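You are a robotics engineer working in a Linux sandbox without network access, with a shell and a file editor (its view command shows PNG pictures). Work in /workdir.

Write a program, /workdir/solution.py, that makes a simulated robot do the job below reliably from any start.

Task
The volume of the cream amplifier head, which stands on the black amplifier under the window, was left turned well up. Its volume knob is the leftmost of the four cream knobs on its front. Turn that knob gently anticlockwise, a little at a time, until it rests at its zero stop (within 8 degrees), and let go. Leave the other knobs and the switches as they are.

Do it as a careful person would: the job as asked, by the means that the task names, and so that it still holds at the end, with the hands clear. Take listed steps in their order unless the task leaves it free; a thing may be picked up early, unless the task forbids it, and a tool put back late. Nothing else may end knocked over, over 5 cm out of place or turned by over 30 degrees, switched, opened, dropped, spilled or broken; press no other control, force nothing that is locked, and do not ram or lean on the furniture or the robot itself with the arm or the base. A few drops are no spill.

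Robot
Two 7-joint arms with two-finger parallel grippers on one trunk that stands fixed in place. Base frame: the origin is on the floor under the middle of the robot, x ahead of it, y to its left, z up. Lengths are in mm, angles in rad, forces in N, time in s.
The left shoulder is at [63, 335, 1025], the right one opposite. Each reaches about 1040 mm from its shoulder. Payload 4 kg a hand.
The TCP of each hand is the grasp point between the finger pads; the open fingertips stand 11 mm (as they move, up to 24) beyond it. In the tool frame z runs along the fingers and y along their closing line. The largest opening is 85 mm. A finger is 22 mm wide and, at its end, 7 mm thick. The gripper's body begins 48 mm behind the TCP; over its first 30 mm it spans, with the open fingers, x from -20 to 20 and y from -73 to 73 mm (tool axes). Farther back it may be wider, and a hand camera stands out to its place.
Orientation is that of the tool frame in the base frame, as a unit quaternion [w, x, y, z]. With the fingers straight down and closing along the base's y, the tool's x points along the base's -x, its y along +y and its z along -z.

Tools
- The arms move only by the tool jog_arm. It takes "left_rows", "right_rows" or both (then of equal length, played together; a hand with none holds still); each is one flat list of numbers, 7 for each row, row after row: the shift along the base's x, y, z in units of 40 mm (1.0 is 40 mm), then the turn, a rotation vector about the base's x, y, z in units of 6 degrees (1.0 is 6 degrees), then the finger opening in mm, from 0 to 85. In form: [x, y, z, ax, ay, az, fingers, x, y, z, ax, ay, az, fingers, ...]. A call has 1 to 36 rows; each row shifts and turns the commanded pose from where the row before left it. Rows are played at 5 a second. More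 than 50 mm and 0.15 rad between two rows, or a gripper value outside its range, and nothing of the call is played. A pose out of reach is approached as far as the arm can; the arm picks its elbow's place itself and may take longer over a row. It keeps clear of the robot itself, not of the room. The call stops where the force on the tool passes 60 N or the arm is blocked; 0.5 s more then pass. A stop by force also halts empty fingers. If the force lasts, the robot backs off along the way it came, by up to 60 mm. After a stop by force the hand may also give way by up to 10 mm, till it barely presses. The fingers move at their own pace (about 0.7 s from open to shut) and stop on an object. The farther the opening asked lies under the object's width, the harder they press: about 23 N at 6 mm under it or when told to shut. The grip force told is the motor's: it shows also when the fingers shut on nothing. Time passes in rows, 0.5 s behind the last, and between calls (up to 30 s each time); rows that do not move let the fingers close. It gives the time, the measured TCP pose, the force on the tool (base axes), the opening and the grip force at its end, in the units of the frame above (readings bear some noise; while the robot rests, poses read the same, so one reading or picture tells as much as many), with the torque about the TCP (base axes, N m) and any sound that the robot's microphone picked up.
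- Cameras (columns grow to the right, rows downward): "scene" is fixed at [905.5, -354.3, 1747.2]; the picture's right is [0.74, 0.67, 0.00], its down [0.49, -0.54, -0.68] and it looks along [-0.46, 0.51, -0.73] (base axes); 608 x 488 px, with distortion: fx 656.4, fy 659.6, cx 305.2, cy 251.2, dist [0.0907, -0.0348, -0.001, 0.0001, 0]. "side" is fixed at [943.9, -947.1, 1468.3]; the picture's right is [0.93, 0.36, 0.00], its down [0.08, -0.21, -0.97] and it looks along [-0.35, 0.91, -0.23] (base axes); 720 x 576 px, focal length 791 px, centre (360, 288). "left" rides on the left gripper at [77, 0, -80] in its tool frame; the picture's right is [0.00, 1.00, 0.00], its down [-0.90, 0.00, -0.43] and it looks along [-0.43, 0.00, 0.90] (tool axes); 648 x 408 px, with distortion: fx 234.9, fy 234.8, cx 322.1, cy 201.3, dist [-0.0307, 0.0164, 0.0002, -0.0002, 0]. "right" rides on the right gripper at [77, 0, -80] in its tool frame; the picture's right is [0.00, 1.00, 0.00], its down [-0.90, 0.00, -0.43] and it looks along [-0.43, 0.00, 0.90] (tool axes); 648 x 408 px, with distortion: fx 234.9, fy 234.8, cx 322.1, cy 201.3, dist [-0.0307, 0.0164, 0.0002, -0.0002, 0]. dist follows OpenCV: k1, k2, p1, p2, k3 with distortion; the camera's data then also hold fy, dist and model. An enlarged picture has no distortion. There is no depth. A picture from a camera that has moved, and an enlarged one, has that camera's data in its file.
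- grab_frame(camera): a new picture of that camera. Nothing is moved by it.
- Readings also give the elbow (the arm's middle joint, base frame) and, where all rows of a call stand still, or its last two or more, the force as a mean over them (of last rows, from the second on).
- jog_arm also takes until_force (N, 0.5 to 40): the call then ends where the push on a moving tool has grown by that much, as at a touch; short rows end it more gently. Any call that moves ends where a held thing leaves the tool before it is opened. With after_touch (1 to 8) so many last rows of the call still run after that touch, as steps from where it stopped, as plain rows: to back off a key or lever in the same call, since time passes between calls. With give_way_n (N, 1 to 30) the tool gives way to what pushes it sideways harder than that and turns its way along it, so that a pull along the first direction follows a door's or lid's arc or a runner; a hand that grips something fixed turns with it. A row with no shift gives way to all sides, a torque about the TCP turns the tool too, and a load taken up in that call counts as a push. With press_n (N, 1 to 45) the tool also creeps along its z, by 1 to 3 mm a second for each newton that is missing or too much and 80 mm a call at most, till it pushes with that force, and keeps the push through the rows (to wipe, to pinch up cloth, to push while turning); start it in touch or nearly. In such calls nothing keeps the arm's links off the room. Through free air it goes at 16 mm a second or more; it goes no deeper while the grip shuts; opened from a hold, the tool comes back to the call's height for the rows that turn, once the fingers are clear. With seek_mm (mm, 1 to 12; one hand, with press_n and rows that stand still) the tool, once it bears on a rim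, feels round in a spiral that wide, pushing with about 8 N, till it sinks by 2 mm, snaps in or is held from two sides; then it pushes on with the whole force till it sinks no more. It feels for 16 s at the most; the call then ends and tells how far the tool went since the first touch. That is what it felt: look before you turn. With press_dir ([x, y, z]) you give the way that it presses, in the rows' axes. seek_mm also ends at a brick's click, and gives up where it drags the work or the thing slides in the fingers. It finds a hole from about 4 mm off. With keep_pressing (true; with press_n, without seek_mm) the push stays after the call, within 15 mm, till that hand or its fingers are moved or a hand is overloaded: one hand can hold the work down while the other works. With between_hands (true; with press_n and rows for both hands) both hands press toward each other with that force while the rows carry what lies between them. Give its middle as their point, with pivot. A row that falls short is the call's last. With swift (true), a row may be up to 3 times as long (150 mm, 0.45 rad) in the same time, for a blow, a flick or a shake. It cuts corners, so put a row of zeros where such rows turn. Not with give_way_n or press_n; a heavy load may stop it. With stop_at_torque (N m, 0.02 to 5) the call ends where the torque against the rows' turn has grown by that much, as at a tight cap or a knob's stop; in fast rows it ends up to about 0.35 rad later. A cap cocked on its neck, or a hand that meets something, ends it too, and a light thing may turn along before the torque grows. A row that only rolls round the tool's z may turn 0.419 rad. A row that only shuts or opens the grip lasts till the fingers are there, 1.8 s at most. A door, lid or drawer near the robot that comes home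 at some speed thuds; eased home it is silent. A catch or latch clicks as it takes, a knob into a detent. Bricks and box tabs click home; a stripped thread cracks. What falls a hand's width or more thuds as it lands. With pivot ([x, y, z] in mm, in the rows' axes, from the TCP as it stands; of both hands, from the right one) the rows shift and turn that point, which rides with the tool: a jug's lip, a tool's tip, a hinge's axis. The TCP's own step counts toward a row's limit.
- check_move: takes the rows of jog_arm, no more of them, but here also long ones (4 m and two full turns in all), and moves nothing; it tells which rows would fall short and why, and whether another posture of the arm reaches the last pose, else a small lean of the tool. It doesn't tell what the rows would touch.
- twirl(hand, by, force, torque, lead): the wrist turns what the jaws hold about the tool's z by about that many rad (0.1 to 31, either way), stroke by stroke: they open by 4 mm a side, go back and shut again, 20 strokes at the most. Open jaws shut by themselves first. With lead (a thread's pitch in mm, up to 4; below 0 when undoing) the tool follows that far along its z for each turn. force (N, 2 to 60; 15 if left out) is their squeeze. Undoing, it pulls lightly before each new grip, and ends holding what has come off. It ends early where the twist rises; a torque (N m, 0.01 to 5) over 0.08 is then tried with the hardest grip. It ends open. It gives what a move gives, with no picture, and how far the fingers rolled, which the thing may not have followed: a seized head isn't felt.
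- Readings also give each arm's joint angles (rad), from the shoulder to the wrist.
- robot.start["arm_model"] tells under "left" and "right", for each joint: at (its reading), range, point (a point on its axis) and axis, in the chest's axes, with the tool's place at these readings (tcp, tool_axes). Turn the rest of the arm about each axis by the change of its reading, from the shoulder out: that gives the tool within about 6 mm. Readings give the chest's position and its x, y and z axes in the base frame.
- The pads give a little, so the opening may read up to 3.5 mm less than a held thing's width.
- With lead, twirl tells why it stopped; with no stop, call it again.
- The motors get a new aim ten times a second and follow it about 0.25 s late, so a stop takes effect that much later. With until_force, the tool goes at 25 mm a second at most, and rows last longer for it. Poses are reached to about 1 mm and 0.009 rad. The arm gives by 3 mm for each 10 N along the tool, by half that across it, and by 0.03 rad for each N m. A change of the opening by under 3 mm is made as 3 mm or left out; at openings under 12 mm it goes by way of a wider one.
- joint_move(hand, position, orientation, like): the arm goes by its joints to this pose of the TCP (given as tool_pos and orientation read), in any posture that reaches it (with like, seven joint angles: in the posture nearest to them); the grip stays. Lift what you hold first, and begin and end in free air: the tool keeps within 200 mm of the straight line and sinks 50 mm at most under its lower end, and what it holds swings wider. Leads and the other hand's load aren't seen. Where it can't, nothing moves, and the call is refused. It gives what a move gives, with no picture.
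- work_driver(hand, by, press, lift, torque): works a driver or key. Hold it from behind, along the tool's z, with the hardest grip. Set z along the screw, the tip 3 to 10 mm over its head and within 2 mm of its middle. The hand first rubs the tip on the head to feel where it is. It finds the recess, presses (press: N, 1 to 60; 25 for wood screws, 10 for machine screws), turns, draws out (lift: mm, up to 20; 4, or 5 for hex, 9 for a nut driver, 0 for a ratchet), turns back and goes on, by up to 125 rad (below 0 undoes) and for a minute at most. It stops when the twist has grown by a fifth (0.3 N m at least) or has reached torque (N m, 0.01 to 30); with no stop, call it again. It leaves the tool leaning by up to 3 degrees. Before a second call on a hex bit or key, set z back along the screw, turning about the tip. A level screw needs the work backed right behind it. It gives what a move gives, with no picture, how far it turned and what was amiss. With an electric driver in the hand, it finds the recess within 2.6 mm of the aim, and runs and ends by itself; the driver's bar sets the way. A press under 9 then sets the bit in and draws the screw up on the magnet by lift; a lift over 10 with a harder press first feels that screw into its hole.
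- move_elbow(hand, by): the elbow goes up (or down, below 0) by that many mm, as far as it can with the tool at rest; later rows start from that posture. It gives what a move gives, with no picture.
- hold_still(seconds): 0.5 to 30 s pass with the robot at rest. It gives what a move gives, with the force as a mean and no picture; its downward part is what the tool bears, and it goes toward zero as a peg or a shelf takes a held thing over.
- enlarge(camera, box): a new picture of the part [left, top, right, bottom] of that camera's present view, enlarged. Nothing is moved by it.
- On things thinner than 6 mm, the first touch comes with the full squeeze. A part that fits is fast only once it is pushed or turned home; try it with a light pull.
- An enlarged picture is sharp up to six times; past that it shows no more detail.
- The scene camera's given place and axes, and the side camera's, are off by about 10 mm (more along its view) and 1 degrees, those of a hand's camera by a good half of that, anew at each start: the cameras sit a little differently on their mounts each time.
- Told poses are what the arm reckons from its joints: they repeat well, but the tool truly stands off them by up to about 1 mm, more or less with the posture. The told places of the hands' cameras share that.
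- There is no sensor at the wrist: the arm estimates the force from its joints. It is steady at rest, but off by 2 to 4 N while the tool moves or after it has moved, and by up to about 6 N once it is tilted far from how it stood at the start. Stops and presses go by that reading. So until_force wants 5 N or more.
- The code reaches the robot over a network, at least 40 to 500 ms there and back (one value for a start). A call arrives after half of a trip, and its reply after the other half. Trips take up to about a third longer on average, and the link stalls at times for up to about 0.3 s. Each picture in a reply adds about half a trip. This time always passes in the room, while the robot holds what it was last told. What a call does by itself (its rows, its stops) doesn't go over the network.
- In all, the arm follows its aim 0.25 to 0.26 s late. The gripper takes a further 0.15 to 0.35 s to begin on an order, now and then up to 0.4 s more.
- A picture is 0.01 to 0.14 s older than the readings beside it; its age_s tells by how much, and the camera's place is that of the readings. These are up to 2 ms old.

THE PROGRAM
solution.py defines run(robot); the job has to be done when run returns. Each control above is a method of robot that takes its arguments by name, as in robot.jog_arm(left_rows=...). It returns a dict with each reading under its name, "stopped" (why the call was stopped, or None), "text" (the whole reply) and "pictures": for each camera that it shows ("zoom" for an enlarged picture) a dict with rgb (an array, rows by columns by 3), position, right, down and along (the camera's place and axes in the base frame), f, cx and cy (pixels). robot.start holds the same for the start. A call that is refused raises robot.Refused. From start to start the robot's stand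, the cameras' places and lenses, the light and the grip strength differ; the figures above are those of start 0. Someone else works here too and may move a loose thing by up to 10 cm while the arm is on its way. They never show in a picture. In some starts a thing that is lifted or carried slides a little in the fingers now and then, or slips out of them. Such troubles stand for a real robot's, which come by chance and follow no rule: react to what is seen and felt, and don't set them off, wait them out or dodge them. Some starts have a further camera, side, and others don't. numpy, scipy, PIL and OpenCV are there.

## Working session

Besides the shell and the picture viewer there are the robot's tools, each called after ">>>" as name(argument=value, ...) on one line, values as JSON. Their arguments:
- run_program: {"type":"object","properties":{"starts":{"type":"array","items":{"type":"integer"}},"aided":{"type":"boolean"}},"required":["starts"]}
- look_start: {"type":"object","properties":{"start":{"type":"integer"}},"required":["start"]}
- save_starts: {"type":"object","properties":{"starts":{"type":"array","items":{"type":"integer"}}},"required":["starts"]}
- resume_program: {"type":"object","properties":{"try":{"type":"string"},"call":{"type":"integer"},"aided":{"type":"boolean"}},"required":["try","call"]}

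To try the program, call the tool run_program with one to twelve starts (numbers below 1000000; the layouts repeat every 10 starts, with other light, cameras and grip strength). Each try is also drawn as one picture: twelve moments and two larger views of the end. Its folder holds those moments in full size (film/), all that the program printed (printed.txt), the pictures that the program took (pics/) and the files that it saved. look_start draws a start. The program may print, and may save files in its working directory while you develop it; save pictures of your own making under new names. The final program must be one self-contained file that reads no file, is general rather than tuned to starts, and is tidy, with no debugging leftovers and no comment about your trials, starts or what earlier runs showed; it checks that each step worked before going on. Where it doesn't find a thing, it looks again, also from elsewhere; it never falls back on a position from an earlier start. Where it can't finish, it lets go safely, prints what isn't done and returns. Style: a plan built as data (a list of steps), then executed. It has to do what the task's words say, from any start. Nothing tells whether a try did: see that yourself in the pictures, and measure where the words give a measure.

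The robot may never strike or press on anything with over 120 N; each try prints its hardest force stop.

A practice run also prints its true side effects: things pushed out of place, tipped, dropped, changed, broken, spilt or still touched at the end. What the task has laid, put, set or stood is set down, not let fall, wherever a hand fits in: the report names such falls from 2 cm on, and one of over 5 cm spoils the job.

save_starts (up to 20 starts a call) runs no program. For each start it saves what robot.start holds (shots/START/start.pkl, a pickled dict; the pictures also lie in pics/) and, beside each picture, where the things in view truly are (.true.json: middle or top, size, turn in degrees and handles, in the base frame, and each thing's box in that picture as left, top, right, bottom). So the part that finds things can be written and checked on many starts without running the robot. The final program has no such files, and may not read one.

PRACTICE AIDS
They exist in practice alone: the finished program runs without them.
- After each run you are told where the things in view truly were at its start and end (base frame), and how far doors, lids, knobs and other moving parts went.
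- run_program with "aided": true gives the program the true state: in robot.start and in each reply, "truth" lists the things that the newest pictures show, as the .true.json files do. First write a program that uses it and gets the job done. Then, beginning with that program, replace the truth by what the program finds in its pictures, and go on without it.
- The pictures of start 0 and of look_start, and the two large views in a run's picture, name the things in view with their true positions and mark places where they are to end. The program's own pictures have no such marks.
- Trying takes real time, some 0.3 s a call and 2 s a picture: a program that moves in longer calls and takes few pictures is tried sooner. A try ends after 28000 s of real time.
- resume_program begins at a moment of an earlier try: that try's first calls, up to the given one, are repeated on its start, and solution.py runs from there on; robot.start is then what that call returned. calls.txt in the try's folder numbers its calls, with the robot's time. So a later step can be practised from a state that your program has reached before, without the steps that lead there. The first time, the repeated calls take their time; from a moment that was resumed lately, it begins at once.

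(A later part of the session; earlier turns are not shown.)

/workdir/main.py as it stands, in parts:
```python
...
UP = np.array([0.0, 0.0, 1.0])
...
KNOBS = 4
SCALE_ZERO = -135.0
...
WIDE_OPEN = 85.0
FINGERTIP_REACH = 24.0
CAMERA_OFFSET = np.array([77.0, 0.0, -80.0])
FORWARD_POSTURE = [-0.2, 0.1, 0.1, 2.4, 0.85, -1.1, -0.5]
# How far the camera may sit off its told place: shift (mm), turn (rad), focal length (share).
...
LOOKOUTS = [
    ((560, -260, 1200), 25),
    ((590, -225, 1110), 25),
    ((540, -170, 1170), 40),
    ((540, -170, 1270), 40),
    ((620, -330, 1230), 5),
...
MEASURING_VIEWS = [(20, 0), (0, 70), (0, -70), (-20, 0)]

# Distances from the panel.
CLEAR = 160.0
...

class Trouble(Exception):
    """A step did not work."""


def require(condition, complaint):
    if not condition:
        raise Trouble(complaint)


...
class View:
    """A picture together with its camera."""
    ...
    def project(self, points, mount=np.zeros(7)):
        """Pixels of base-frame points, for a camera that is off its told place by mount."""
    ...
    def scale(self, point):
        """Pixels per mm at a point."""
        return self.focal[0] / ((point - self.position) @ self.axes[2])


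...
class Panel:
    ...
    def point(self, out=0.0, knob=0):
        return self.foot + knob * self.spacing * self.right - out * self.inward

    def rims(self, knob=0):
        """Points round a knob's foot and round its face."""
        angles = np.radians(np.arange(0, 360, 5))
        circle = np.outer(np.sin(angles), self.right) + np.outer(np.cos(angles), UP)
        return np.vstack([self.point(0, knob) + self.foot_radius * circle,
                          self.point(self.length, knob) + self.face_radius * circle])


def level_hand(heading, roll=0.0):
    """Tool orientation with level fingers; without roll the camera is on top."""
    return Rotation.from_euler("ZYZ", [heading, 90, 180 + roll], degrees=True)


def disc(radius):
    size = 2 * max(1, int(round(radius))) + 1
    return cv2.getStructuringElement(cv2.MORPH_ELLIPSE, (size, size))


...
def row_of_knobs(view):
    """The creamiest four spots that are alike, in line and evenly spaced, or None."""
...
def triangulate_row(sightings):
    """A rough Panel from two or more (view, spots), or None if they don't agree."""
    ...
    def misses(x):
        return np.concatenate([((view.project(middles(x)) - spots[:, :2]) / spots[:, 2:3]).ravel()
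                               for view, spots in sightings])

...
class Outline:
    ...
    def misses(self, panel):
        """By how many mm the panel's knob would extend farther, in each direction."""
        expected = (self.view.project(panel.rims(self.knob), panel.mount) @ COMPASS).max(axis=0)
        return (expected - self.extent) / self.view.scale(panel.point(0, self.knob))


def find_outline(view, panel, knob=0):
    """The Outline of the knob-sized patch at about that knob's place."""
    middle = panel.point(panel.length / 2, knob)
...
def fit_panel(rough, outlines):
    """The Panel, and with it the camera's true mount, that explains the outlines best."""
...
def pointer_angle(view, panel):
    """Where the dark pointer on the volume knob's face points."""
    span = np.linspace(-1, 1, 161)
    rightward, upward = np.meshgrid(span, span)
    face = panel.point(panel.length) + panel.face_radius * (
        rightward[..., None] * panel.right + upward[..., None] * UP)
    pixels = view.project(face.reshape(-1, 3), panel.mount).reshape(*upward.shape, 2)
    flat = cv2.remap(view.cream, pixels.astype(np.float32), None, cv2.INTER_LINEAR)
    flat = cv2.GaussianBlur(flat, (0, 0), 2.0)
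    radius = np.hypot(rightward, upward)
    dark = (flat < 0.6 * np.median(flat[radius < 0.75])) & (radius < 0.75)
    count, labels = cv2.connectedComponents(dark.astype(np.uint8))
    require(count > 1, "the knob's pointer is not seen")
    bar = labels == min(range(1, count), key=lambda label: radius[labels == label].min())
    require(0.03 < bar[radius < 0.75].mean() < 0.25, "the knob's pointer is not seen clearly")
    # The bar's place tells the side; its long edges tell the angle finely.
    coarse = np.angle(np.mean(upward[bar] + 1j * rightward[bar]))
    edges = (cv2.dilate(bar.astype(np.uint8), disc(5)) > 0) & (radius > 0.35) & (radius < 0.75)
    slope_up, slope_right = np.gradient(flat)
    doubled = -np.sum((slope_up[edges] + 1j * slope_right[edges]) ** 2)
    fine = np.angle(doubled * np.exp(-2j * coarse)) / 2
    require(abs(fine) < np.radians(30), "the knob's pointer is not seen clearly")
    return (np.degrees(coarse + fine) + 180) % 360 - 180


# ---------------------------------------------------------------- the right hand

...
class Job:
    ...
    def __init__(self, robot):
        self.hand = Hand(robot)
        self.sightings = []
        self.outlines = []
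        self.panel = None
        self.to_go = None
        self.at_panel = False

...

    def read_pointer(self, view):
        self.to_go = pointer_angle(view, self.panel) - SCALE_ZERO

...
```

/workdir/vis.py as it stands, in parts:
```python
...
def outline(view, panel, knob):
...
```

View /workdir/tmp/a.png

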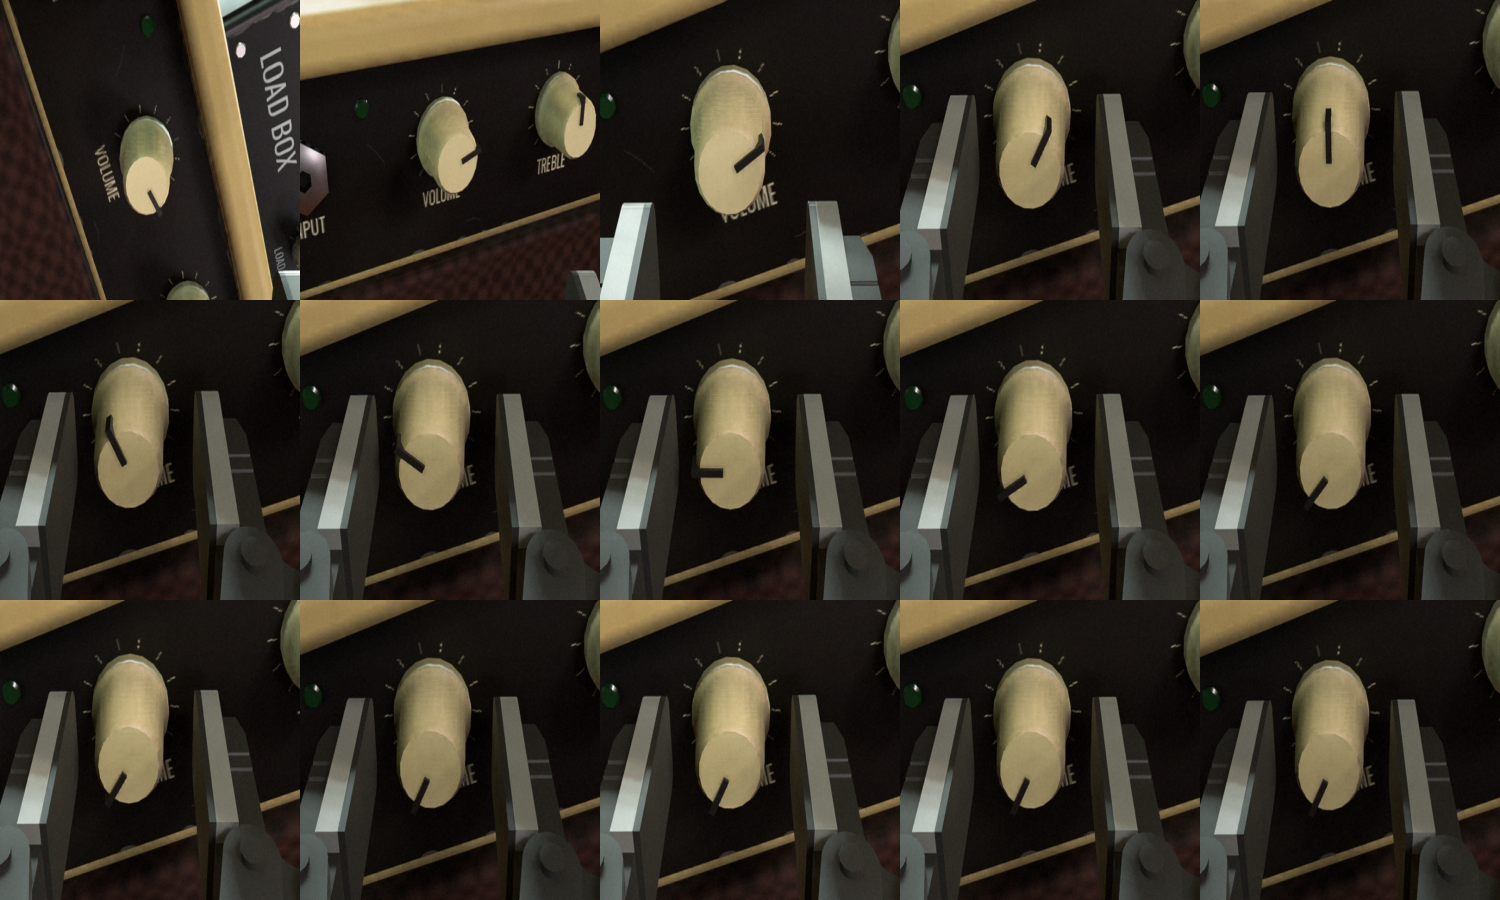

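```bash
cd /workdir; python3 - <<'EOF'
import re
s=open('main.py').read()
old=s[s.index("    # The bar's place tells the side"):s.index("# ---------------------------------------------------------------- the right hand")]
new='''    # The bar's place tells the side; the edges that run along it tell the angle finely.
    coarse = angle = np.angle(np.mean(upward[bar] + 1j * rightward[bar]))
    edges = (cv2.dilate(bar.astype(np.uint8), disc(5)) > 0) & (radius < 0.7)
    slope_up, slope_right = np.gradient(flat)
    doubled = -(slope_up[edges] + 1j * slope_right[edges]) ** 2
    for tolerance in np.radians([45, 20, 10, 6]):
        relative = doubled * np.exp(-2j * angle)
        angle += np.angle(relative[np.abs(np.angle(relative)) < 2 * tolerance].sum()) / 2
    require(abs(angle - coarse) < np.radians(30), "the knob's pointer is not seen clearly")
    return (np.degrees(angle) + 180) % 360 - 180


'''
s=s.replace(old,new)
open('main.py','w').write(s)
EOF
cat > tmp/replay.py <<'EOF'
import sys,pickle; sys.path.insert(0,'.')
from main import *
np.set_printoptions(precision=2,suppress=True,linewidth=190)
def load(path):
    st,log=pickle.load(open(path+'/log.pkl','rb'))
    G=[View(r['pictures']['right']) for n,kw,r in log if n=='grab_frame']
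    Z=[(View(r['pictures']['zoom']),([x['now'] for x in r.get('truth',[]) if 'head volume' in x['name']] or [np.nan])[0]) for n,kw,r in log if n=='enlarge']
    return st,log,G,Z
def panel_of(G,Z):
    p=triangulate_row([(v,row_of_knobs(v)) for v in G[:3]])
    O=[find_outline(Z[0][0],p,j) for j in range(4)]+[find_outline(v,p) for v,_ in Z[1:5]]
    return fit_panel(p,O)
if __name__=='__main__':
  for path in sys.argv[1:]:
    st,log,G,Z=load(path)
    p=panel_of(G,Z)
    print(np.array([pointer_angle(v,p)+135-t for v,t in Z[5:]]))
    aim=None;E=[]
    for n,kw,r in log:
        if n=='joint_move': aim=np.array(kw['position'],float); print('jm',r['right_tool_pos']-aim)
        if n=='jog_arm':
            aim=aim+np.array(kw['right_rows']).reshape(-1,7)[:,:3].sum(0)*40
            if 'stop_at_torque' in kw: break
            E.append(r['right_tool_pos']-aim)
    print(np.array(E).T, np.mean(E,0))
EOF
python3 tmp/replay.py runs/006_start0 runs/006_start5
```

```text
[-0.36 -0.09 -0.   -0.18 -0.01  0.52 -0.6  -0.26 -0.64 -0.87 -0.18]
jm [-0.2 -0.4  0.2]
[[-0.2  -0.2  -0.1   0.44  0.33 -0.12  0.28  0.15  0.63  0.53  0.45 -0.05]
 [-0.1  -0.1   0.4   0.61 -0.3   0.41  0.91  1.06  1.19  1.29  0.78  0.98]
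 [ 0.3   0.3  -0.5  -0.43 -0.15  0.65  0.65  0.25  0.6   0.6  -0.2   0.3 ]] [0.18 0.59 0.2 ]
[-0.67  0.33  0.35  0.05  0.16 -0.15 -1.55 -0.9  -0.67 -0.73 -0.62 -0.69 -0.45 -0.1 ]
jm [ 0.3 -0.3 -0.6]
[[ 0.3   0.3  -0.4   0.12 -0.19  0.52  0.52  0.39  1.28  1.18  1.45  0.55]
 [-0.1  -0.1   0.4   0.08  1.36  0.38  0.08  0.78 -0.26 -0.26  0.38  0.98]
 [-0.7  -0.6   0.    0.16  0.16  0.26 -0.64 -0.24  0.54  0.24  0.14  0.54]] [ 0.5   0.31 -0.01]
```

```bash
cd /workdir; python3 - <<'EOF'
s=open('main.py').read()
head=s[:s.index("# ---------------------------------------------------------------- the right hand")]
head=head.replace('''CAMERA_OFFSET = np.array([77.0, 0.0, -80.0])
''','''CAMERA_HEIGHT = 77.0
''')
old=head[head.index("# Distances from the panel."):head.index("class Trouble")]
head=head.replace(old,'''# Distances of the TCP from the panel; at the knob the fingertips stay FINGERTIP_GAP off it.
FINGERTIP_GAP = 6.0
AT_KNOB = FINGERTIP_REACH + FINGERTIP_GAP
POISED = 65.0
MEASURING = 90.0
CLEAR = 160.0

# Turning: ordinary strokes end short of zero; the last one creeps a little past it, onto the stop.
STROKE = 30.0
SHORT_OF_ZERO = 5.0
PAST_ZERO = 3.0
AT_ZERO = 3.0
TORQUE_LIMIT = 0.25
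MOST_STROKES = 24
ATTEMPTS = 3


''')
tail='''# ---------------------------------------------------------------- the right hand

class Hand:
    """The right hand. Rows shift the commanded pose, so that is kept track of here."""

    def __init__(self, robot):
        self.robot = robot
        self.reading = robot.start
        self.opening = WIDE_OPEN
        self.aim_position, self.aim_rotation = self.position, self.rotation
        self.camera = View(robot.start["pictures"]["right"])
        self.camera.position = self.in_tool_frame(self.camera.position)
        self.camera.axes = self.rotation.inv().apply(self.camera.axes)

    @property
    def position(self):
        return np.array(self.reading["right_tool_pos"], float)

    @property
    def rotation(self):
        return Rotation.from_quat(np.roll(self.reading["right_orientation"], -1))

    def in_tool_frame(self, points):
        return self.rotation.inv().apply(points - self.position)

    def note(self, reading, position, rotation):
        """Take in a move's reply; tells whether the hand got where it was sent."""
        self.reading = reading
        arrived = (not reading["stopped"] and np.linalg.norm(self.position - position) < 6
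                   and (self.rotation * rotation.inv()).magnitude() < 0.05)
        if arrived:
            self.aim_position, self.aim_rotation = position, rotation
        else:
            self.aim_position, self.aim_rotation = self.position, self.rotation
        return arrived

    def take_forward_posture(self, position, rotation):
        try:
            reading = self.robot.joint_move(hand="right", position=list(position), like=FORWARD_POSTURE,
                                            orientation=np.roll(rotation.as_quat(), 1).tolist())
        except self.robot.Refused:
            return False
        return self.note(reading, np.array(position, float), rotation)

    def move(self, position, rotation, mm_per_row=30.0, degrees_per_row=7.0, **stops):
        position = np.array(position, float)
        shift = position - self.aim_position
        turn = (rotation * self.aim_rotation.inv()).as_rotvec(degrees=True)
        count = max(np.linalg.norm(shift) / mm_per_row, np.linalg.norm(turn) / degrees_per_row)
        count = int(np.clip(np.ceil(count), 1, 36))
        row = [*(shift / count / 40).tolist(), *(turn / count / 6).tolist(), self.opening]
        return self.note(self.robot.jog_arm(right_rows=row * count, **stops), position, rotation)

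    def set_fingers(self, opening):
        """Drive the fingers to an opening; gives the opening that they come to."""
        self.opening = float(opening)
        self.move(self.aim_position, self.aim_rotation)
        return self.reading["right_grip_width"]

    def look(self):
        return View(self.robot.grab_frame(camera="right")["pictures"]["right"])

    def look_closely(self, points, margin, mount):
        """An enlarged view of these points, with margin mm to spare round them."""
        points = self.in_tool_frame(points)
        pixels = self.camera.project(points, mount)
        spare = margin * self.camera.scale(points.mean(axis=0))
        corners = [pixels.min(axis=0) - spare, pixels.max(axis=0) + spare]
        low, high = np.clip(corners, 0, self.camera.cream.shape[::-1])
        require(np.all(high - low > 20), "the knob is out of view")
        box = [int(round(edge)) for edge in (*low, *high)]
        return View(self.robot.enlarge(camera="right", box=box)["pictures"]["zoom"])


# ---------------------------------------------------------------- the job

class Job:
    """The steps of the job, and what they have found out."""

    def __init__(self, robot):
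        self.hand = Hand(robot)
        self.raised = False
        self.sightings = []
        self.outlines = []
        self.panel = None
        self.volume = None
        self.at_stop = False

    def face_knob(self, distance, roll=0.0, **manner):
        return self.hand.move(self.panel.point(distance), level_hand(self.panel.heading, roll), **manner)

    def look_at_knob(self, margin=14):
        return self.hand.look_closely(self.panel.rims(), margin, self.panel.mount)

    def read_volume(self, view):
        """Note by how many degrees the pointer stands above the scale's zero."""
        self.volume = pointer_angle(view, self.panel) - SCALE_ZERO

    def loosen_fingers(self):
        """Open just so far that the fingers swing round the knob without touching it."""
        opening = 2 * self.panel.foot_radius + 11
        require(abs(self.hand.set_fingers(opening) - opening) < 4, "the fingers did not open as asked")

    def raise_hand(self):
        self.raised = self.raised or any(
            self.hand.take_forward_posture(position, level_hand(heading)) for position, heading in LOOKOUTS)
        require(self.raised, "the arm does not get there")
        require(self.hand.set_fingers(WIDE_OPEN) > WIDE_OPEN - 10, "the fingers did not open")

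    def find_row(self):
        seen = []
        for position, heading in LOOKOUTS:
            require(self.hand.move(position, level_hand(heading)), "the hand did not get to a lookout")
            view = self.hand.look()
            spots = row_of_knobs(view)
            if spots is None:
                continue
            for earlier in seen:
                self.sightings = [earlier, (view, spots)]
                self.panel = triangulate_row(self.sightings)
                if self.panel is not None:
                    return
            seen.append((view, spots))
        raise Trouble("no such row is seen")

    def confirm_row(self):
        for drop in (0.8 * CAMERA_HEIGHT, 0.0):
            position = self.panel.point(CLEAR, knob=1) - drop * UP
            require(self.hand.move(position, level_hand(self.panel.heading)), "the hand did not get there")
            view = self.hand.look()
            spots = row_of_knobs(view)
            panel = None if spots is None else triangulate_row(self.sightings + [(view, spots)])
            if panel is not None:
                break
        require(panel is not None, "the row is not where it was seen")
        self.panel = panel
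        view = self.hand.look_closely(np.vstack([panel.rims(knob) for knob in range(KNOBS)]), 25, panel.mount)
        self.outlines = [find_outline(view, panel, knob) for knob in range(KNOBS)]

    def measure_knob(self):
        for swing, roll in MEASURING_VIEWS:
            rotation = level_hand(self.panel.heading + swing, roll)
            position = self.panel.foot - rotation.apply([0, 0, MEASURING])
            require(self.hand.move(position, rotation), "the hand did not get to a view of the knob")
            self.outlines.append(find_outline(self.look_at_knob(margin=25), self.panel))
        panel = fit_panel(self.panel, self.outlines)
        require(all(outline.matches(panel) for outline in self.outlines), "the views don't agree")
        require(FINGERTIP_GAP + 5 < panel.length < 40, "what was measured is no knob")
        self.panel = panel

    def line_up(self):
        require(self.face_knob(POISED, STROKE / 2), "the hand did not get before the knob")
        self.loosen_fingers()
        view = self.look_at_knob()
        require(find_outline(view, self.panel).matches(self.panel), "the knob is not straight ahead")
        self.read_volume(view)

    def reach_round_knob(self):
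        require(self.face_knob(AT_KNOB, STROKE / 2, mm_per_row=4, until_force=10),
                "the fingers met something on the way in")

    def stroke(self, angle, degrees_per_row, squeeze):
        """Grip, turn anticlockwise unless the knob resists, let go, swing back and read the pointer."""
        opening = 2 * self.panel.face_radius - squeeze
        require(opening + 1 < self.hand.set_fingers(opening) < 2 * self.panel.foot_radius + 4,
                "the fingers did not take the knob")
        self.face_knob(AT_KNOB, STROKE / 2 - angle, degrees_per_row=degrees_per_row,
                       stop_at_torque=TORQUE_LIMIT)
        self.loosen_fingers()
        require(self.face_knob(AT_KNOB, STROKE / 2), "the hand did not swing back")
        self.read_volume(self.look_at_knob())

    def turn_down(self):
        idle_strokes = 0
        for _ in range(MOST_STROKES):
            before = self.volume
            if before > 2 * SHORT_OF_ZERO:
                angle, pace = min(STROKE, before - SHORT_OF_ZERO), 4.0
            else:
                angle, pace = max(before, 0) + PAST_ZERO, 1.0
            self.stroke(angle, pace, squeeze=2 + 2 * idle_strokes)
            followed = before - self.volume
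            self.at_stop = abs(self.volume) < AT_ZERO and followed < angle - PAST_ZERO / 2
            if self.at_stop:
                return
            idle_strokes = idle_strokes + 1 if followed < 1 else 0
            require(idle_strokes < 3, "the knob does not follow the fingers")
        raise Trouble("the knob does not come to a stop")

    def draw_back(self, distance):
        """Let go and take the hand straight out from the panel, to that distance."""
        if self.panel is None:
            return
        missing = distance - (self.panel.foot - self.hand.aim_position) @ self.panel.inward
        if missing > 0:
            self.loosen_fingers()
            position = self.hand.aim_position - missing * self.panel.inward
            require(self.hand.move(position, self.hand.aim_rotation, mm_per_row=12),
                    "the hand did not come away")

    def let_go(self):
        self.draw_back(MEASURING)

    def check_zero(self):
        self.read_volume(self.look_at_knob())
        self.at_stop = abs(self.volume) < AT_ZERO
        require(self.at_stop, "it points elsewhere")

    def stand_clear(self):
        self.draw_back(CLEAR)


PLAN = [
    ("raise the right hand to look ahead", Job.raise_hand),
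    ("find the row of four cream knobs", Job.find_row),
    ("confirm the row from in front", Job.confirm_row),
    ("measure the leftmost knob", Job.measure_knob),
    ("line the fingers up with the knob", Job.line_up),
    ("reach round the knob", Job.reach_round_knob),
    ("turn the knob down to its stop", Job.turn_down),
    ("let go", Job.let_go),
    ("confirm that the pointer is at zero", Job.check_zero),
    ("stand clear", Job.stand_clear),
]
RETREAT = [("let go and stand clear", Job.stand_clear)]


def execute(plan, job, failures):
    """Run the steps in order; tells whether all of them worked."""
    for name, step in plan:
        try:
            step(job)
        except failures as failure:
            print(f"Could not {name}: {failure}.")
            return False
    return True


def run(robot):
    job = Job(robot)
    failures = (Trouble, robot.Refused, ValueError, cv2.error)
    for _ in range(ATTEMPTS):
        clear = execute(PLAN, job, failures) or execute(RETREAT, job, failures)
        if job.at_stop or not clear:
            break
    if job.at_stop:
        print(f"The volume knob rests at its stop; its pointer reads {job.volume:+.1f} degrees.")
    else:
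        seen = "" if job.volume is None else f"; its pointer last read {job.volume:+.0f} degrees"
        print(f"Not done: the volume knob is not confirmed to be at its zero stop{seen}.")
    if not clear:
        print("Not done: the right hand is not clear of the amplifier.")
'''
head=head.replace('''        return (expected - self.extent) / self.view.scale(panel.point(0, self.knob))
''','''        return (expected - self.extent) / self.view.scale(panel.point(0, self.knob))

    def matches(self, panel):
        return np.median(np.abs(self.misses(panel))) < 1.5
''')
open('main.py','w').write(head+tail)
d=open('debug_tail.py').read()
d=d.replace('read_pointer','read_volume').replace('self.to_go','self.volume').replace('to_go','volume')
open('debug_tail.py','w').write(d)
EOF
cat > tmp/stress.py <<'EOF'
import sys,pickle,time; sys.path.insert(0,'.'); sys.path.insert(0,'tmp')
from main import *
np.set_printoptions(precision=1,suppress=True,linewidth=190)
rng=np.random.default_rng(1)
def degrade(pic,g,cast,blur,noise,lift):
    p=dict(pic); im=np.asarray(pic['rgb'],np.float32)
    if blur>0: im=cv2.GaussianBlur(im,(0,0),blur)
    im=im*g*cast+lift+rng.normal(0,noise,im.shape)
    p['rgb']=np.clip(im,0,255).astype(np.uint8); return p
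L=[pickle.load(open(f'runs/004_start{s}/log.pkl','rb')) for s in range(8)]
bad=0
for trial in range(int(sys.argv[1])):
    t,log=L[trial%8]
    g=np.exp(rng.uniform(np.log(.55),np.log(1.6))); cast=1+rng.uniform(-.08,.08,3); blur=rng.uniform(0,1.0); noise=rng.uniform(0,6); lift=rng.uniform(0,12)
    V={n:View(degrade(list(x['pictures'].values())[0],g,cast,blur,noise,lift)) for n,r,x in log}
    tag=f'{trial%8} g{g:.2f} {np.round(cast*100)} b{blur:.1f} n{noise:.0f} l{lift:.0f}'
    t0=time.time()
    try:
        S=[(V[n],row_of_knobs(V[n])) for n in ('s1','s2','row')]
        require(all(x is not None for _,x in S),'rows '+str([x is not None for _,x in S]))
        p0=triangulate_row(S[:2]); p=triangulate_row(S)
        require(p0 is not None and p is not None,'tri')
        O=[find_outline(V['rowz'],p,j) for j in range(4)]+[find_outline(V[n],p) for n in ('r+','r-','yl','yr')]
        p2=fit_panel(p,O)
        require(all(o.matches(p2) for o in O),'match')
        e=p2.foot-t['pivot']; a=np.array([pointer_angle(V[n],p2)+135-210 for n in ('r0','r+','r-','yr')])
        if np.linalg.norm(e)>3 or np.abs(a).max()>1.5 or np.linalg.norm(p0.foot-t['pivot'])>35: print(tag,'ERR',p0.foot-t['pivot'],e,a)
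    except Trouble as e:
        bad+=1; print(tag,'FAIL',e)
print('bad',bad,time.time()-t0)
EOF
python3 tmp/stress.py 96
```

```text
bad 0 0.9794778823852539
```

```bash
cd /workdir && cat main.py && cat debug_tail.py
```

```text
"""Turn the volume knob of the cream amplifier head down to its zero stop.

The right hand's camera finds the row of four cream knobs and measures the
leftmost one from several sides. The hand then turns it anticlockwise in short
strokes and reads its pointer after each, until it rests against the stop.

Lengths are in mm and angles in degrees. Rolls and pointer angles count
clockwise from upright, as seen from in front of the amplifier.
"""
import itertools
from dataclasses import dataclass, field

import cv2
import numpy as np
from scipy.optimize import least_squares
from scipy.spatial.transform import Rotation

UP = np.array([0.0, 0.0, 1.0])

# The amplifier: four knobs in a level row, with 270 degree scales centred on upright.
KNOBS = 4
SCALE_ZERO = -135.0

# The hand.
WIDE_OPEN = 85.0
FINGERTIP_REACH = 24.0
CAMERA_HEIGHT = 77.0
FORWARD_POSTURE = [-0.2, 0.1, 0.1, 2.4, 0.85, -1.1, -0.5]
# How far the camera may sit off its told place: shift (mm), turn (rad), focal length (share).
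MOUNT_SPREAD = np.array([4.0, 4.0, 6.0, 0.01, 0.01, 0.01, 0.01])

# Places close to the robot from which to search: (TCP, heading).
LOOKOUTS = [
    ((560, -260, 1200), 25),
    ((590, -225, 1110), 25),
    ((540, -170, 1170), 40),
    ((540, -170, 1270), 40),
    ((620, -330, 1230), 5),
    ((630, -330, 1120), 5),
]
# Views of the volume knob that also reveal how the camera sits: (swing, roll).
MEASURING_VIEWS = [(20, 0), (0, 70), (0, -70), (-20, 0)]

# Distances of the TCP from the panel; at the knob the fingertips stay FINGERTIP_GAP off it.
FINGERTIP_GAP = 6.0
AT_KNOB = FINGERTIP_REACH + FINGERTIP_GAP
POISED = 65.0
MEASURING = 90.0
CLEAR = 160.0

# Turning: ordinary strokes end short of zero; the last one creeps a little past it, onto the stop.
STROKE = 30.0
SHORT_OF_ZERO = 5.0
PAST_ZERO = 3.0
AT_ZERO = 3.0
TORQUE_LIMIT = 0.25
MOST_STROKES = 24
ATTEMPTS = 3


class Trouble(Exception):
    """A step did not work."""


def require(condition, complaint):
    if not condition:
        raise Trouble(complaint)


# ---------------------------------------------------------------- geometry

class View:
    """A picture together with its camera."""

    def __init__(self, picture):
        self.rgb = np.asarray(picture["rgb"], np.float32)
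        self.position = np.array(picture["position"], float)
        self.axes = np.array([picture[name] for name in ("right", "down", "along")], float)
        self.focal = np.array([picture["f"], picture.get("fy", picture["f"])], float)
        self.centre = np.array([picture["cx"], picture["cy"]], float)
        self.dist = np.array(picture.get("dist", np.zeros(5)), float)
        self.cream = self.rgb @ np.array([0.75, 0.75, -0.5], np.float32)

    def project(self, points, mount=np.zeros(7)):
        """Pixels of base-frame points, for a camera that is off its told place by mount."""
        local = (np.atleast_2d(points) - self.position) @ self.axes.T - mount[:3]
        local = Rotation.from_rotvec(mount[3:6]).apply(local)
        flat = local[:, :2] / local[:, 2:]
        r2 = np.sum(flat ** 2, axis=1, keepdims=True)
        flat = flat * (1 + self.dist[0] * r2 + self.dist[1] * r2 ** 2)
        return flat * self.focal * (1 + mount[6]) + self.centre

    def ray(self, pixel):
        ray = np.append((pixel - self.centre) / self.focal, 1.0) @ self.axes
        return ray / np.linalg.norm(ray)

    def scale(self, point):
        """Pixels per mm at a point."""
        return self.focal[0] / ((point - self.position) @ self.axes[2])


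@dataclass
class Panel:
    """The row of knobs. foot is where the volume knob's axis meets the panel."""

    foot: np.ndarray
    heading: float
    spacing: float
    foot_radius: float
    face_radius: float
    length: float
    mount: np.ndarray = field(default_factory=lambda: np.zeros(7))

    @property
    def inward(self):
        return level_hand(self.heading).apply([0, 0, 1])

    @property
    def right(self):
        return np.cross(self.inward, UP)

    def point(self, out=0.0, knob=0):
        return self.foot + knob * self.spacing * self.right - out * self.inward

    def rims(self, knob=0):
        """Points round a knob's foot and round its face."""
        angles = np.radians(np.arange(0, 360, 5))
        circle = np.outer(np.sin(angles), self.right) + np.outer(np.cos(angles), UP)
        return np.vstack([self.point(0, knob) + self.foot_radius * circle,
                          self.point(self.length, knob) + self.face_radius * circle])


def level_hand(heading, roll=0.0):
    """Tool orientation with level fingers; without roll the camera is on top."""
    return Rotation.from_euler("ZYZ", [heading, 90, 180 + roll], degrees=True)


def disc(radius):
    size = 2 * max(1, int(round(radius))) + 1
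    return cv2.getStructuringElement(cv2.MORPH_ELLIPSE, (size, size))


def contours_of(mask, thinnest):
    """Outlines of a mask's patches, without lines of a half-width below thinnest."""
    opened = cv2.morphologyEx(mask.astype(np.uint8), cv2.MORPH_OPEN, disc(thinnest))
    return cv2.findContours(opened, cv2.RETR_LIST, cv2.CHAIN_APPROX_NONE)[0]


# ---------------------------------------------------------------- finding the row

def cream_spots(view):
    """Round cream patches on a dark ground, left to right: (x, y, radius, yellowness)."""
    spots = []
    for level in (35, 50, 70, 95, 125, 160):
        for contour in contours_of(view.cream > level, 1):
            hull = cv2.convexHull(contour)
            area = cv2.contourArea(hull)
            centre, reach = cv2.minEnclosingCircle(hull)
            if not 20 < area < 3000 or area < 0.5 * np.pi * reach ** 2:
                continue
            if any(np.linalg.norm(spot[:2] - centre) < spot[2] + reach for spot in spots):
                continue
            inside = cv2.fillConvexPoly(np.zeros(view.cream.shape, np.uint8), hull, 1)
            ring = cv2.dilate(inside, disc(2 + reach / 2)) > cv2.dilate(inside, disc(1))
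            if np.percentile(view.cream[ring], 70) > 0.45 * view.cream[inside > 0].mean():
                continue
            red, green, blue = view.rgb[inside > 0].mean(axis=0)
            yellowness = 1 - blue / max(min(red, green), 1)
            if yellowness > 0.06 and red < 1.5 * green:
                y, x = np.argwhere(inside).mean(axis=0)
                spots.append(np.array([x, y, np.sqrt(area / np.pi), yellowness]))
    return sorted(spots, key=lambda spot: spot[0])


def row_of_knobs(view):
    """The creamiest four spots that are alike, in line and evenly spaced, or None."""
    rows = []
    for spots in map(np.array, itertools.combinations(cream_spots(view), KNOBS)):
        offsets, radii = spots[:, :2] - spots[0, :2], spots[:, 2]
        direction = offsets[-1] / np.linalg.norm(offsets[-1])
        along, across = offsets @ direction, offsets @ [-direction[1], direction[0]]
        gaps = np.diff(along) / (radii[1:] + radii[:-1])
        if gaps.min() < 1.2 or gaps.max() > 4 or radii.max() > 2 * radii.min():
            continue
        cross_ratio = along[2] * (along[3] - along[1]) / (along[3] * (along[2] - along[1]))
        if abs(cross_ratio - 4 / 3) < 0.1 and np.abs(across).max() < 0.5 * radii.mean():
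            rows.append(spots)
    return max(rows, key=lambda spots: np.min(spots[:, 2] ** 2 * spots[:, 3]), default=None)


def triangulate_row(sightings):
    """A rough Panel from two or more (view, spots), or None if they don't agree."""
    def crossing(knob):
        across = [np.eye(3) - np.outer(*[view.ray(spots[knob, :2])] * 2) for view, spots in sightings]
        target = sum(matrix @ view.position for matrix, (view, _) in zip(across, sightings))
        return np.linalg.lstsq(sum(across), target, rcond=None)[0]

    def middles(x):
        return x[:3] + np.outer(np.arange(KNOBS), [x[3], x[4], 0.0])

    def misses(x):
        return np.concatenate([((view.project(middles(x)) - spots[:, :2]) / spots[:, 2:3]).ravel()
                               for view, spots in sightings])

    first, last = crossing(0), crossing(KNOBS - 1)
    fit = least_squares(misses, np.append(first, (last - first)[:2] / (KNOBS - 1)))
    view, spots = sightings[-1]
    radius = np.median([spot[2] / view.scale(middle) for spot, middle in zip(spots, middles(fit.x))])
    if np.abs(fit.fun).max() > 0.8 or not 7 < radius < 25:
        return None
    heading = np.degrees(np.arctan2(fit.x[3], -fit.x[4]))
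    panel = Panel(fit.x[:3], heading, np.hypot(*fit.x[3:]), radius, 0.8 * radius, 1.4 * radius)
    panel.foot = panel.point(-panel.length / 2)
    return panel


# ---------------------------------------------------------------- measuring the knob

BEARINGS = np.radians(np.arange(0, 360, 10))
COMPASS = np.array([np.cos(BEARINGS), np.sin(BEARINGS)])


@dataclass
class Outline:
    """How far a knob extends in a view, in pixels, in each direction of the compass."""

    view: View
    knob: int
    extent: np.ndarray

    def misses(self, panel):
        """By how many mm the panel's knob would extend farther, in each direction."""
        expected = (self.view.project(panel.rims(self.knob), panel.mount) @ COMPASS).max(axis=0)
        return (expected - self.extent) / self.view.scale(panel.point(0, self.knob))

    def matches(self, panel):
        return np.median(np.abs(self.misses(panel))) < 1.5


def find_outline(view, panel, knob=0):
    """The Outline of the knob-sized patch at about that knob's place."""
    middle = panel.point(panel.length / 2, knob)
    pixel, scale = view.project(middle, panel.mount)[0], view.scale(middle)
    smooth = cv2.GaussianBlur(view.cream, (0, 0), 1.0)
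    rows, columns = np.indices(smooth.shape)
    near = np.hypot(columns - pixel[0], rows - pixel[1]) < 0.45 * panel.spacing * scale
    require(near.any(), "the knob is out of view")
    dark, bright = np.percentile(smooth[near], [35, 95])
    for contour in contours_of(smooth > dark + 0.18 * (bright - dark), 0.25 * panel.foot_radius * scale):
        points = contour[:, 0]
        x, y = points.mean(axis=0).astype(int)
        radius = np.sqrt(cv2.contourArea(cv2.convexHull(contour)) / np.pi) / scale
        whole = points.min() > 0 and np.all(points.max(axis=0) < np.array(smooth.shape[::-1]) - 1)
        if whole and near[y, x] and 0.6 < radius / panel.foot_radius < 1.6:
            return Outline(view, knob, (points @ COMPASS).max(axis=0))
    raise Trouble("the knob is not seen where it should be")


def fit_panel(rough, outlines):
    """The Panel, and with it the camera's true mount, that explains the outlines best."""
    def unpack(x):
        return Panel(x[:3], *x[3:8], x[8:] * MOUNT_SPREAD)

    def cost(x):
        panel = unpack(x)
        misses = np.array([outline.misses(panel) for outline in outlines])
        # An outline's place is less certain than its shape: it shares the arm's error.
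        shifts = misses @ COMPASS.T @ COMPASS * 2 / len(BEARINGS)
        return np.concatenate([((misses - shifts) / 0.4 + shifts / 1.3).ravel(), x[8:]])

    start = np.r_[rough.foot, rough.heading, rough.spacing, rough.foot_radius,
                  rough.face_radius, rough.length, rough.mount / MOUNT_SPREAD]
    return unpack(least_squares(cost, start, loss="soft_l1", x_scale="jac").x)


def pointer_angle(view, panel):
    """Where the dark pointer on the volume knob's face points."""
    span = np.linspace(-1, 1, 161)
    rightward, upward = np.meshgrid(span, span)
    face = panel.point(panel.length) + panel.face_radius * (
        rightward[..., None] * panel.right + upward[..., None] * UP)
    pixels = view.project(face.reshape(-1, 3), panel.mount).reshape(*upward.shape, 2)
    flat = cv2.remap(view.cream, pixels.astype(np.float32), None, cv2.INTER_LINEAR)
    flat = cv2.GaussianBlur(flat, (0, 0), 2.0)
    radius = np.hypot(rightward, upward)
    dark = (flat < 0.6 * np.median(flat[radius < 0.75])) & (radius < 0.75)
    count, labels = cv2.connectedComponents(dark.astype(np.uint8))
    require(count > 1, "the knob's pointer is not seen")
    bar = labels == min(range(1, count), key=lambda label: radius[labels == label].min())
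    require(0.03 < bar[radius < 0.75].mean() < 0.25, "the knob's pointer is not seen clearly")
    # The bar's place tells the side; the edges that run along it tell the angle finely.
    coarse = angle = np.angle(np.mean(upward[bar] + 1j * rightward[bar]))
    edges = (cv2.dilate(bar.astype(np.uint8), disc(5)) > 0) & (radius < 0.7)
    slope_up, slope_right = np.gradient(flat)
    doubled = -(slope_up[edges] + 1j * slope_right[edges]) ** 2
    for tolerance in np.radians([45, 20, 10, 6]):
        relative = doubled * np.exp(-2j * angle)
        angle += np.angle(relative[np.abs(np.angle(relative)) < 2 * tolerance].sum()) / 2
    require(abs(angle - coarse) < np.radians(30), "the knob's pointer is not seen clearly")
    return (np.degrees(angle) + 180) % 360 - 180


# ---------------------------------------------------------------- the right hand

class Hand:
    """The right hand. Rows shift the commanded pose, so that is kept track of here."""

    def __init__(self, robot):
        self.robot = robot
        self.reading = robot.start
        self.opening = WIDE_OPEN
        self.aim_position, self.aim_rotation = self.position, self.rotation
        self.camera = View(robot.start["pictures"]["right"])
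        self.camera.position = self.in_tool_frame(self.camera.position)
        self.camera.axes = self.rotation.inv().apply(self.camera.axes)

    @property
    def position(self):
        return np.array(self.reading["right_tool_pos"], float)

    @property
    def rotation(self):
        return Rotation.from_quat(np.roll(self.reading["right_orientation"], -1))

    def in_tool_frame(self, points):
        return self.rotation.inv().apply(points - self.position)

    def note(self, reading, position, rotation):
        """Take in a move's reply; tells whether the hand got where it was sent."""
        self.reading = reading
        arrived = (not reading["stopped"] and np.linalg.norm(self.position - position) < 6
                   and (self.rotation * rotation.inv()).magnitude() < 0.05)
        if arrived:
            self.aim_position, self.aim_rotation = position, rotation
        else:
            self.aim_position, self.aim_rotation = self.position, self.rotation
        return arrived

    def take_forward_posture(self, position, rotation):
        try:
            reading = self.robot.joint_move(hand="right", position=list(position), like=FORWARD_POSTURE,
                                            orientation=np.roll(rotation.as_quat(), 1).tolist())
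        except self.robot.Refused:
            return False
        return self.note(reading, np.array(position, float), rotation)

    def move(self, position, rotation, mm_per_row=30.0, degrees_per_row=7.0, **stops):
        position = np.array(position, float)
        shift = position - self.aim_position
        turn = (rotation * self.aim_rotation.inv()).as_rotvec(degrees=True)
        count = max(np.linalg.norm(shift) / mm_per_row, np.linalg.norm(turn) / degrees_per_row)
        count = int(np.clip(np.ceil(count), 1, 36))
        row = [*(shift / count / 40).tolist(), *(turn / count / 6).tolist(), self.opening]
        return self.note(self.robot.jog_arm(right_rows=row * count, **stops), position, rotation)

    def set_fingers(self, opening):
        """Drive the fingers to an opening; gives the opening that they come to."""
        self.opening = float(opening)
        self.move(self.aim_position, self.aim_rotation)
        return self.reading["right_grip_width"]

    def look(self):
        return View(self.robot.grab_frame(camera="right")["pictures"]["right"])

    def look_closely(self, points, margin, mount):
        """An enlarged view of these points, with margin mm to spare round them."""
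        points = self.in_tool_frame(points)
        pixels = self.camera.project(points, mount)
        spare = margin * self.camera.scale(points.mean(axis=0))
        corners = [pixels.min(axis=0) - spare, pixels.max(axis=0) + spare]
        low, high = np.clip(corners, 0, self.camera.cream.shape[::-1])
        require(np.all(high - low > 20), "the knob is out of view")
        box = [int(round(edge)) for edge in (*low, *high)]
        return View(self.robot.enlarge(camera="right", box=box)["pictures"]["zoom"])


# ---------------------------------------------------------------- the job

class Job:
    """The steps of the job, and what they have found out."""

    def __init__(self, robot):
        self.hand = Hand(robot)
        self.raised = False
        self.sightings = []
        self.outlines = []
        self.panel = None
        self.volume = None
        self.at_stop = False

    def face_knob(self, distance, roll=0.0, **manner):
        return self.hand.move(self.panel.point(distance), level_hand(self.panel.heading, roll), **manner)

    def look_at_knob(self, margin=14):
        return self.hand.look_closely(self.panel.rims(), margin, self.panel.mount)

    def read_volume(self, view):
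        """Note by how many degrees the pointer stands above the scale's zero."""
        self.volume = pointer_angle(view, self.panel) - SCALE_ZERO

    def loosen_fingers(self):
        """Open just so far that the fingers swing round the knob without touching it."""
        opening = 2 * self.panel.foot_radius + 11
        require(abs(self.hand.set_fingers(opening) - opening) < 4, "the fingers did not open as asked")

    def raise_hand(self):
        self.raised = self.raised or any(
            self.hand.take_forward_posture(position, level_hand(heading)) for position, heading in LOOKOUTS)
        require(self.raised, "the arm does not get there")
        require(self.hand.set_fingers(WIDE_OPEN) > WIDE_OPEN - 10, "the fingers did not open")

    def find_row(self):
        seen = []
        for position, heading in LOOKOUTS:
            require(self.hand.move(position, level_hand(heading)), "the hand did not get to a lookout")
            view = self.hand.look()
            spots = row_of_knobs(view)
            if spots is None:
                continue
            for earlier in seen:
                self.sightings = [earlier, (view, spots)]
                self.panel = triangulate_row(self.sightings)
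                if self.panel is not None:
                    return
            seen.append((view, spots))
        raise Trouble("no such row is seen")

    def confirm_row(self):
        for drop in (0.8 * CAMERA_HEIGHT, 0.0):
            position = self.panel.point(CLEAR, knob=1) - drop * UP
            require(self.hand.move(position, level_hand(self.panel.heading)), "the hand did not get there")
            view = self.hand.look()
            spots = row_of_knobs(view)
            panel = None if spots is None else triangulate_row(self.sightings + [(view, spots)])
            if panel is not None:
                break
        require(panel is not None, "the row is not where it was seen")
        self.panel = panel
        view = self.hand.look_closely(np.vstack([panel.rims(knob) for knob in range(KNOBS)]), 25, panel.mount)
        self.outlines = [find_outline(view, panel, knob) for knob in range(KNOBS)]

    def measure_knob(self):
        for swing, roll in MEASURING_VIEWS:
            rotation = level_hand(self.panel.heading + swing, roll)
            position = self.panel.foot - rotation.apply([0, 0, MEASURING])
            require(self.hand.move(position, rotation), "the hand did not get to a view of the knob")
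            self.outlines.append(find_outline(self.look_at_knob(margin=25), self.panel))
        panel = fit_panel(self.panel, self.outlines)
        require(all(outline.matches(panel) for outline in self.outlines), "the views don't agree")
        require(FINGERTIP_GAP + 5 < panel.length < 40, "what was measured is no knob")
        self.panel = panel

    def line_up(self):
        require(self.face_knob(POISED, STROKE / 2), "the hand did not get before the knob")
        self.loosen_fingers()
        view = self.look_at_knob()
        require(find_outline(view, self.panel).matches(self.panel), "the knob is not straight ahead")
        self.read_volume(view)

    def reach_round_knob(self):
        require(self.face_knob(AT_KNOB, STROKE / 2, mm_per_row=4, until_force=10),
                "the fingers met something on the way in")

    def stroke(self, angle, degrees_per_row, squeeze):
        """Grip, turn anticlockwise unless the knob resists, let go, swing back and read the pointer."""
        opening = 2 * self.panel.face_radius - squeeze
        require(opening + 1 < self.hand.set_fingers(opening) < 2 * self.panel.foot_radius + 4,
                "the fingers did not take the knob")
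        self.face_knob(AT_KNOB, STROKE / 2 - angle, degrees_per_row=degrees_per_row,
                       stop_at_torque=TORQUE_LIMIT)
        self.loosen_fingers()
        require(self.face_knob(AT_KNOB, STROKE / 2), "the hand did not swing back")
        self.read_volume(self.look_at_knob())

    def turn_down(self):
        idle_strokes = 0
        for _ in range(MOST_STROKES):
            before = self.volume
            if before > 2 * SHORT_OF_ZERO:
                angle, pace = min(STROKE, before - SHORT_OF_ZERO), 4.0
            else:
                angle, pace = max(before, 0) + PAST_ZERO, 1.0
            self.stroke(angle, pace, squeeze=2 + 2 * idle_strokes)
            followed = before - self.volume
            self.at_stop = abs(self.volume) < AT_ZERO and followed < angle - PAST_ZERO / 2
            if self.at_stop:
                return
            idle_strokes = idle_strokes + 1 if followed < 1 else 0
            require(idle_strokes < 3, "the knob does not follow the fingers")
        raise Trouble("the knob does not come to a stop")

    def draw_back(self, distance):
        """Let go and take the hand straight out from the panel, to that distance."""
        if self.panel is None:
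            return
        missing = distance - (self.panel.foot - self.hand.aim_position) @ self.panel.inward
        if missing > 0:
            self.loosen_fingers()
            position = self.hand.aim_position - missing * self.panel.inward
            require(self.hand.move(position, self.hand.aim_rotation, mm_per_row=12),
                    "the hand did not come away")

    def let_go(self):
        self.draw_back(MEASURING)

    def check_zero(self):
        self.read_volume(self.look_at_knob())
        self.at_stop = abs(self.volume) < AT_ZERO
        require(self.at_stop, "it points elsewhere")

    def stand_clear(self):
        self.draw_back(CLEAR)


PLAN = [
    ("raise the right hand to look ahead", Job.raise_hand),
    ("find the row of four cream knobs", Job.find_row),
    ("confirm the row from in front", Job.confirm_row),
    ("measure the leftmost knob", Job.measure_knob),
    ("line the fingers up with the knob", Job.line_up),
    ("reach round the knob", Job.reach_round_knob),
    ("turn the knob down to its stop", Job.turn_down),
    ("let go", Job.let_go),
    ("confirm that the pointer is at zero", Job.check_zero),
    ("stand clear", Job.stand_clear),
]
RETREAT = [("let go and stand clear", Job.stand_clear)]


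def execute(plan, job, failures):
    """Run the steps in order; tells whether all of them worked."""
    for name, step in plan:
        try:
            step(job)
        except failures as failure:
            print(f"Could not {name}: {failure}.")
            return False
    return True


def run(robot):
    job = Job(robot)
    failures = (Trouble, robot.Refused, ValueError, cv2.error)
    for _ in range(ATTEMPTS):
        clear = execute(PLAN, job, failures) or execute(RETREAT, job, failures)
        if job.at_stop or not clear:
            break
    if job.at_stop:
        print(f"The volume knob rests at its stop; its pointer reads {job.volume:+.1f} degrees.")
    else:
        seen = "" if job.volume is None else f"; its pointer last read {job.volume:+.0f} degrees"
        print(f"Not done: the volume knob is not confirmed to be at its zero stop{seen}.")
    if not clear:
        print("Not done: the right hand is not clear of the amplifier.")


# ---- debug
import pickle
_run = run
def run(robot):
    np.set_printoptions(precision=2, suppress=True, linewidth=160)
    state = {}
    def truth(r):
        return next((x for x in r.get('truth', []) if 'head volume' in x['name']), None)
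    t0 = truth(robot.start)
    log = []
    class Spy:
        Refused = robot.Refused
        start = robot.start
        def __getattr__(self, name):
            def call(**kw):
                r = getattr(robot, name)(**kw)
                log.append((name, kw, r))
                if truth(r): state['now'] = truth(r)['now']
                if 'stop_at_torque' in kw:
                    R = Rotation.from_quat(np.roll(r['right_orientation'], -1)).inv()
                    print('    twist', r['time'], 'F', R.apply(r['right_wrist_force']), 'Tz %.2f' % R.apply(r['right_ft_torque'])[2], r['right_grip_width'], r['right_grip_force'], state.get('now'), (r['stopped'] or '')[:60])
                return r
            return call
    rp = Job.read_volume
    def read_volume(self, view):
        rp(self, view)
        print('  volume %.1f' % self.volume, state.get('now'), 'off aim', self.hand.position - self.hand.aim_position)
    Job.read_volume = read_volume
    def wrap(name, step):
        def f(job):
            step(job)
            p = job.panel
            if step in (Job.find_row, Job.confirm_row, Job.measure_knob):
                d = p.foot - (t0['pivot'] if t0 else 0)
                print(name, job.hand.reading['time'], np.array([d@p.right, d[2], d@p.inward, p.heading, p.spacing, p.foot_radius, p.face_radius, p.length]), p.mount*[1,1,1,57,57,57,100])
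            if step is Job.measure_knob:
                print('  misses', np.array([np.median(np.abs(o.misses(p))) for o in job.outlines]))
        return f
    PLAN[:] = [(n, wrap(n, s)) for n, s in PLAN]
    try:
        _run(Spy())
    finally:
        pickle.dump((robot.start, log), open('log.pkl', 'wb'))
```

```bash
cd /workdir && cat main.py debug_tail.py > solution.py && python3 -c "import solution"
```

```text
(no output)
```

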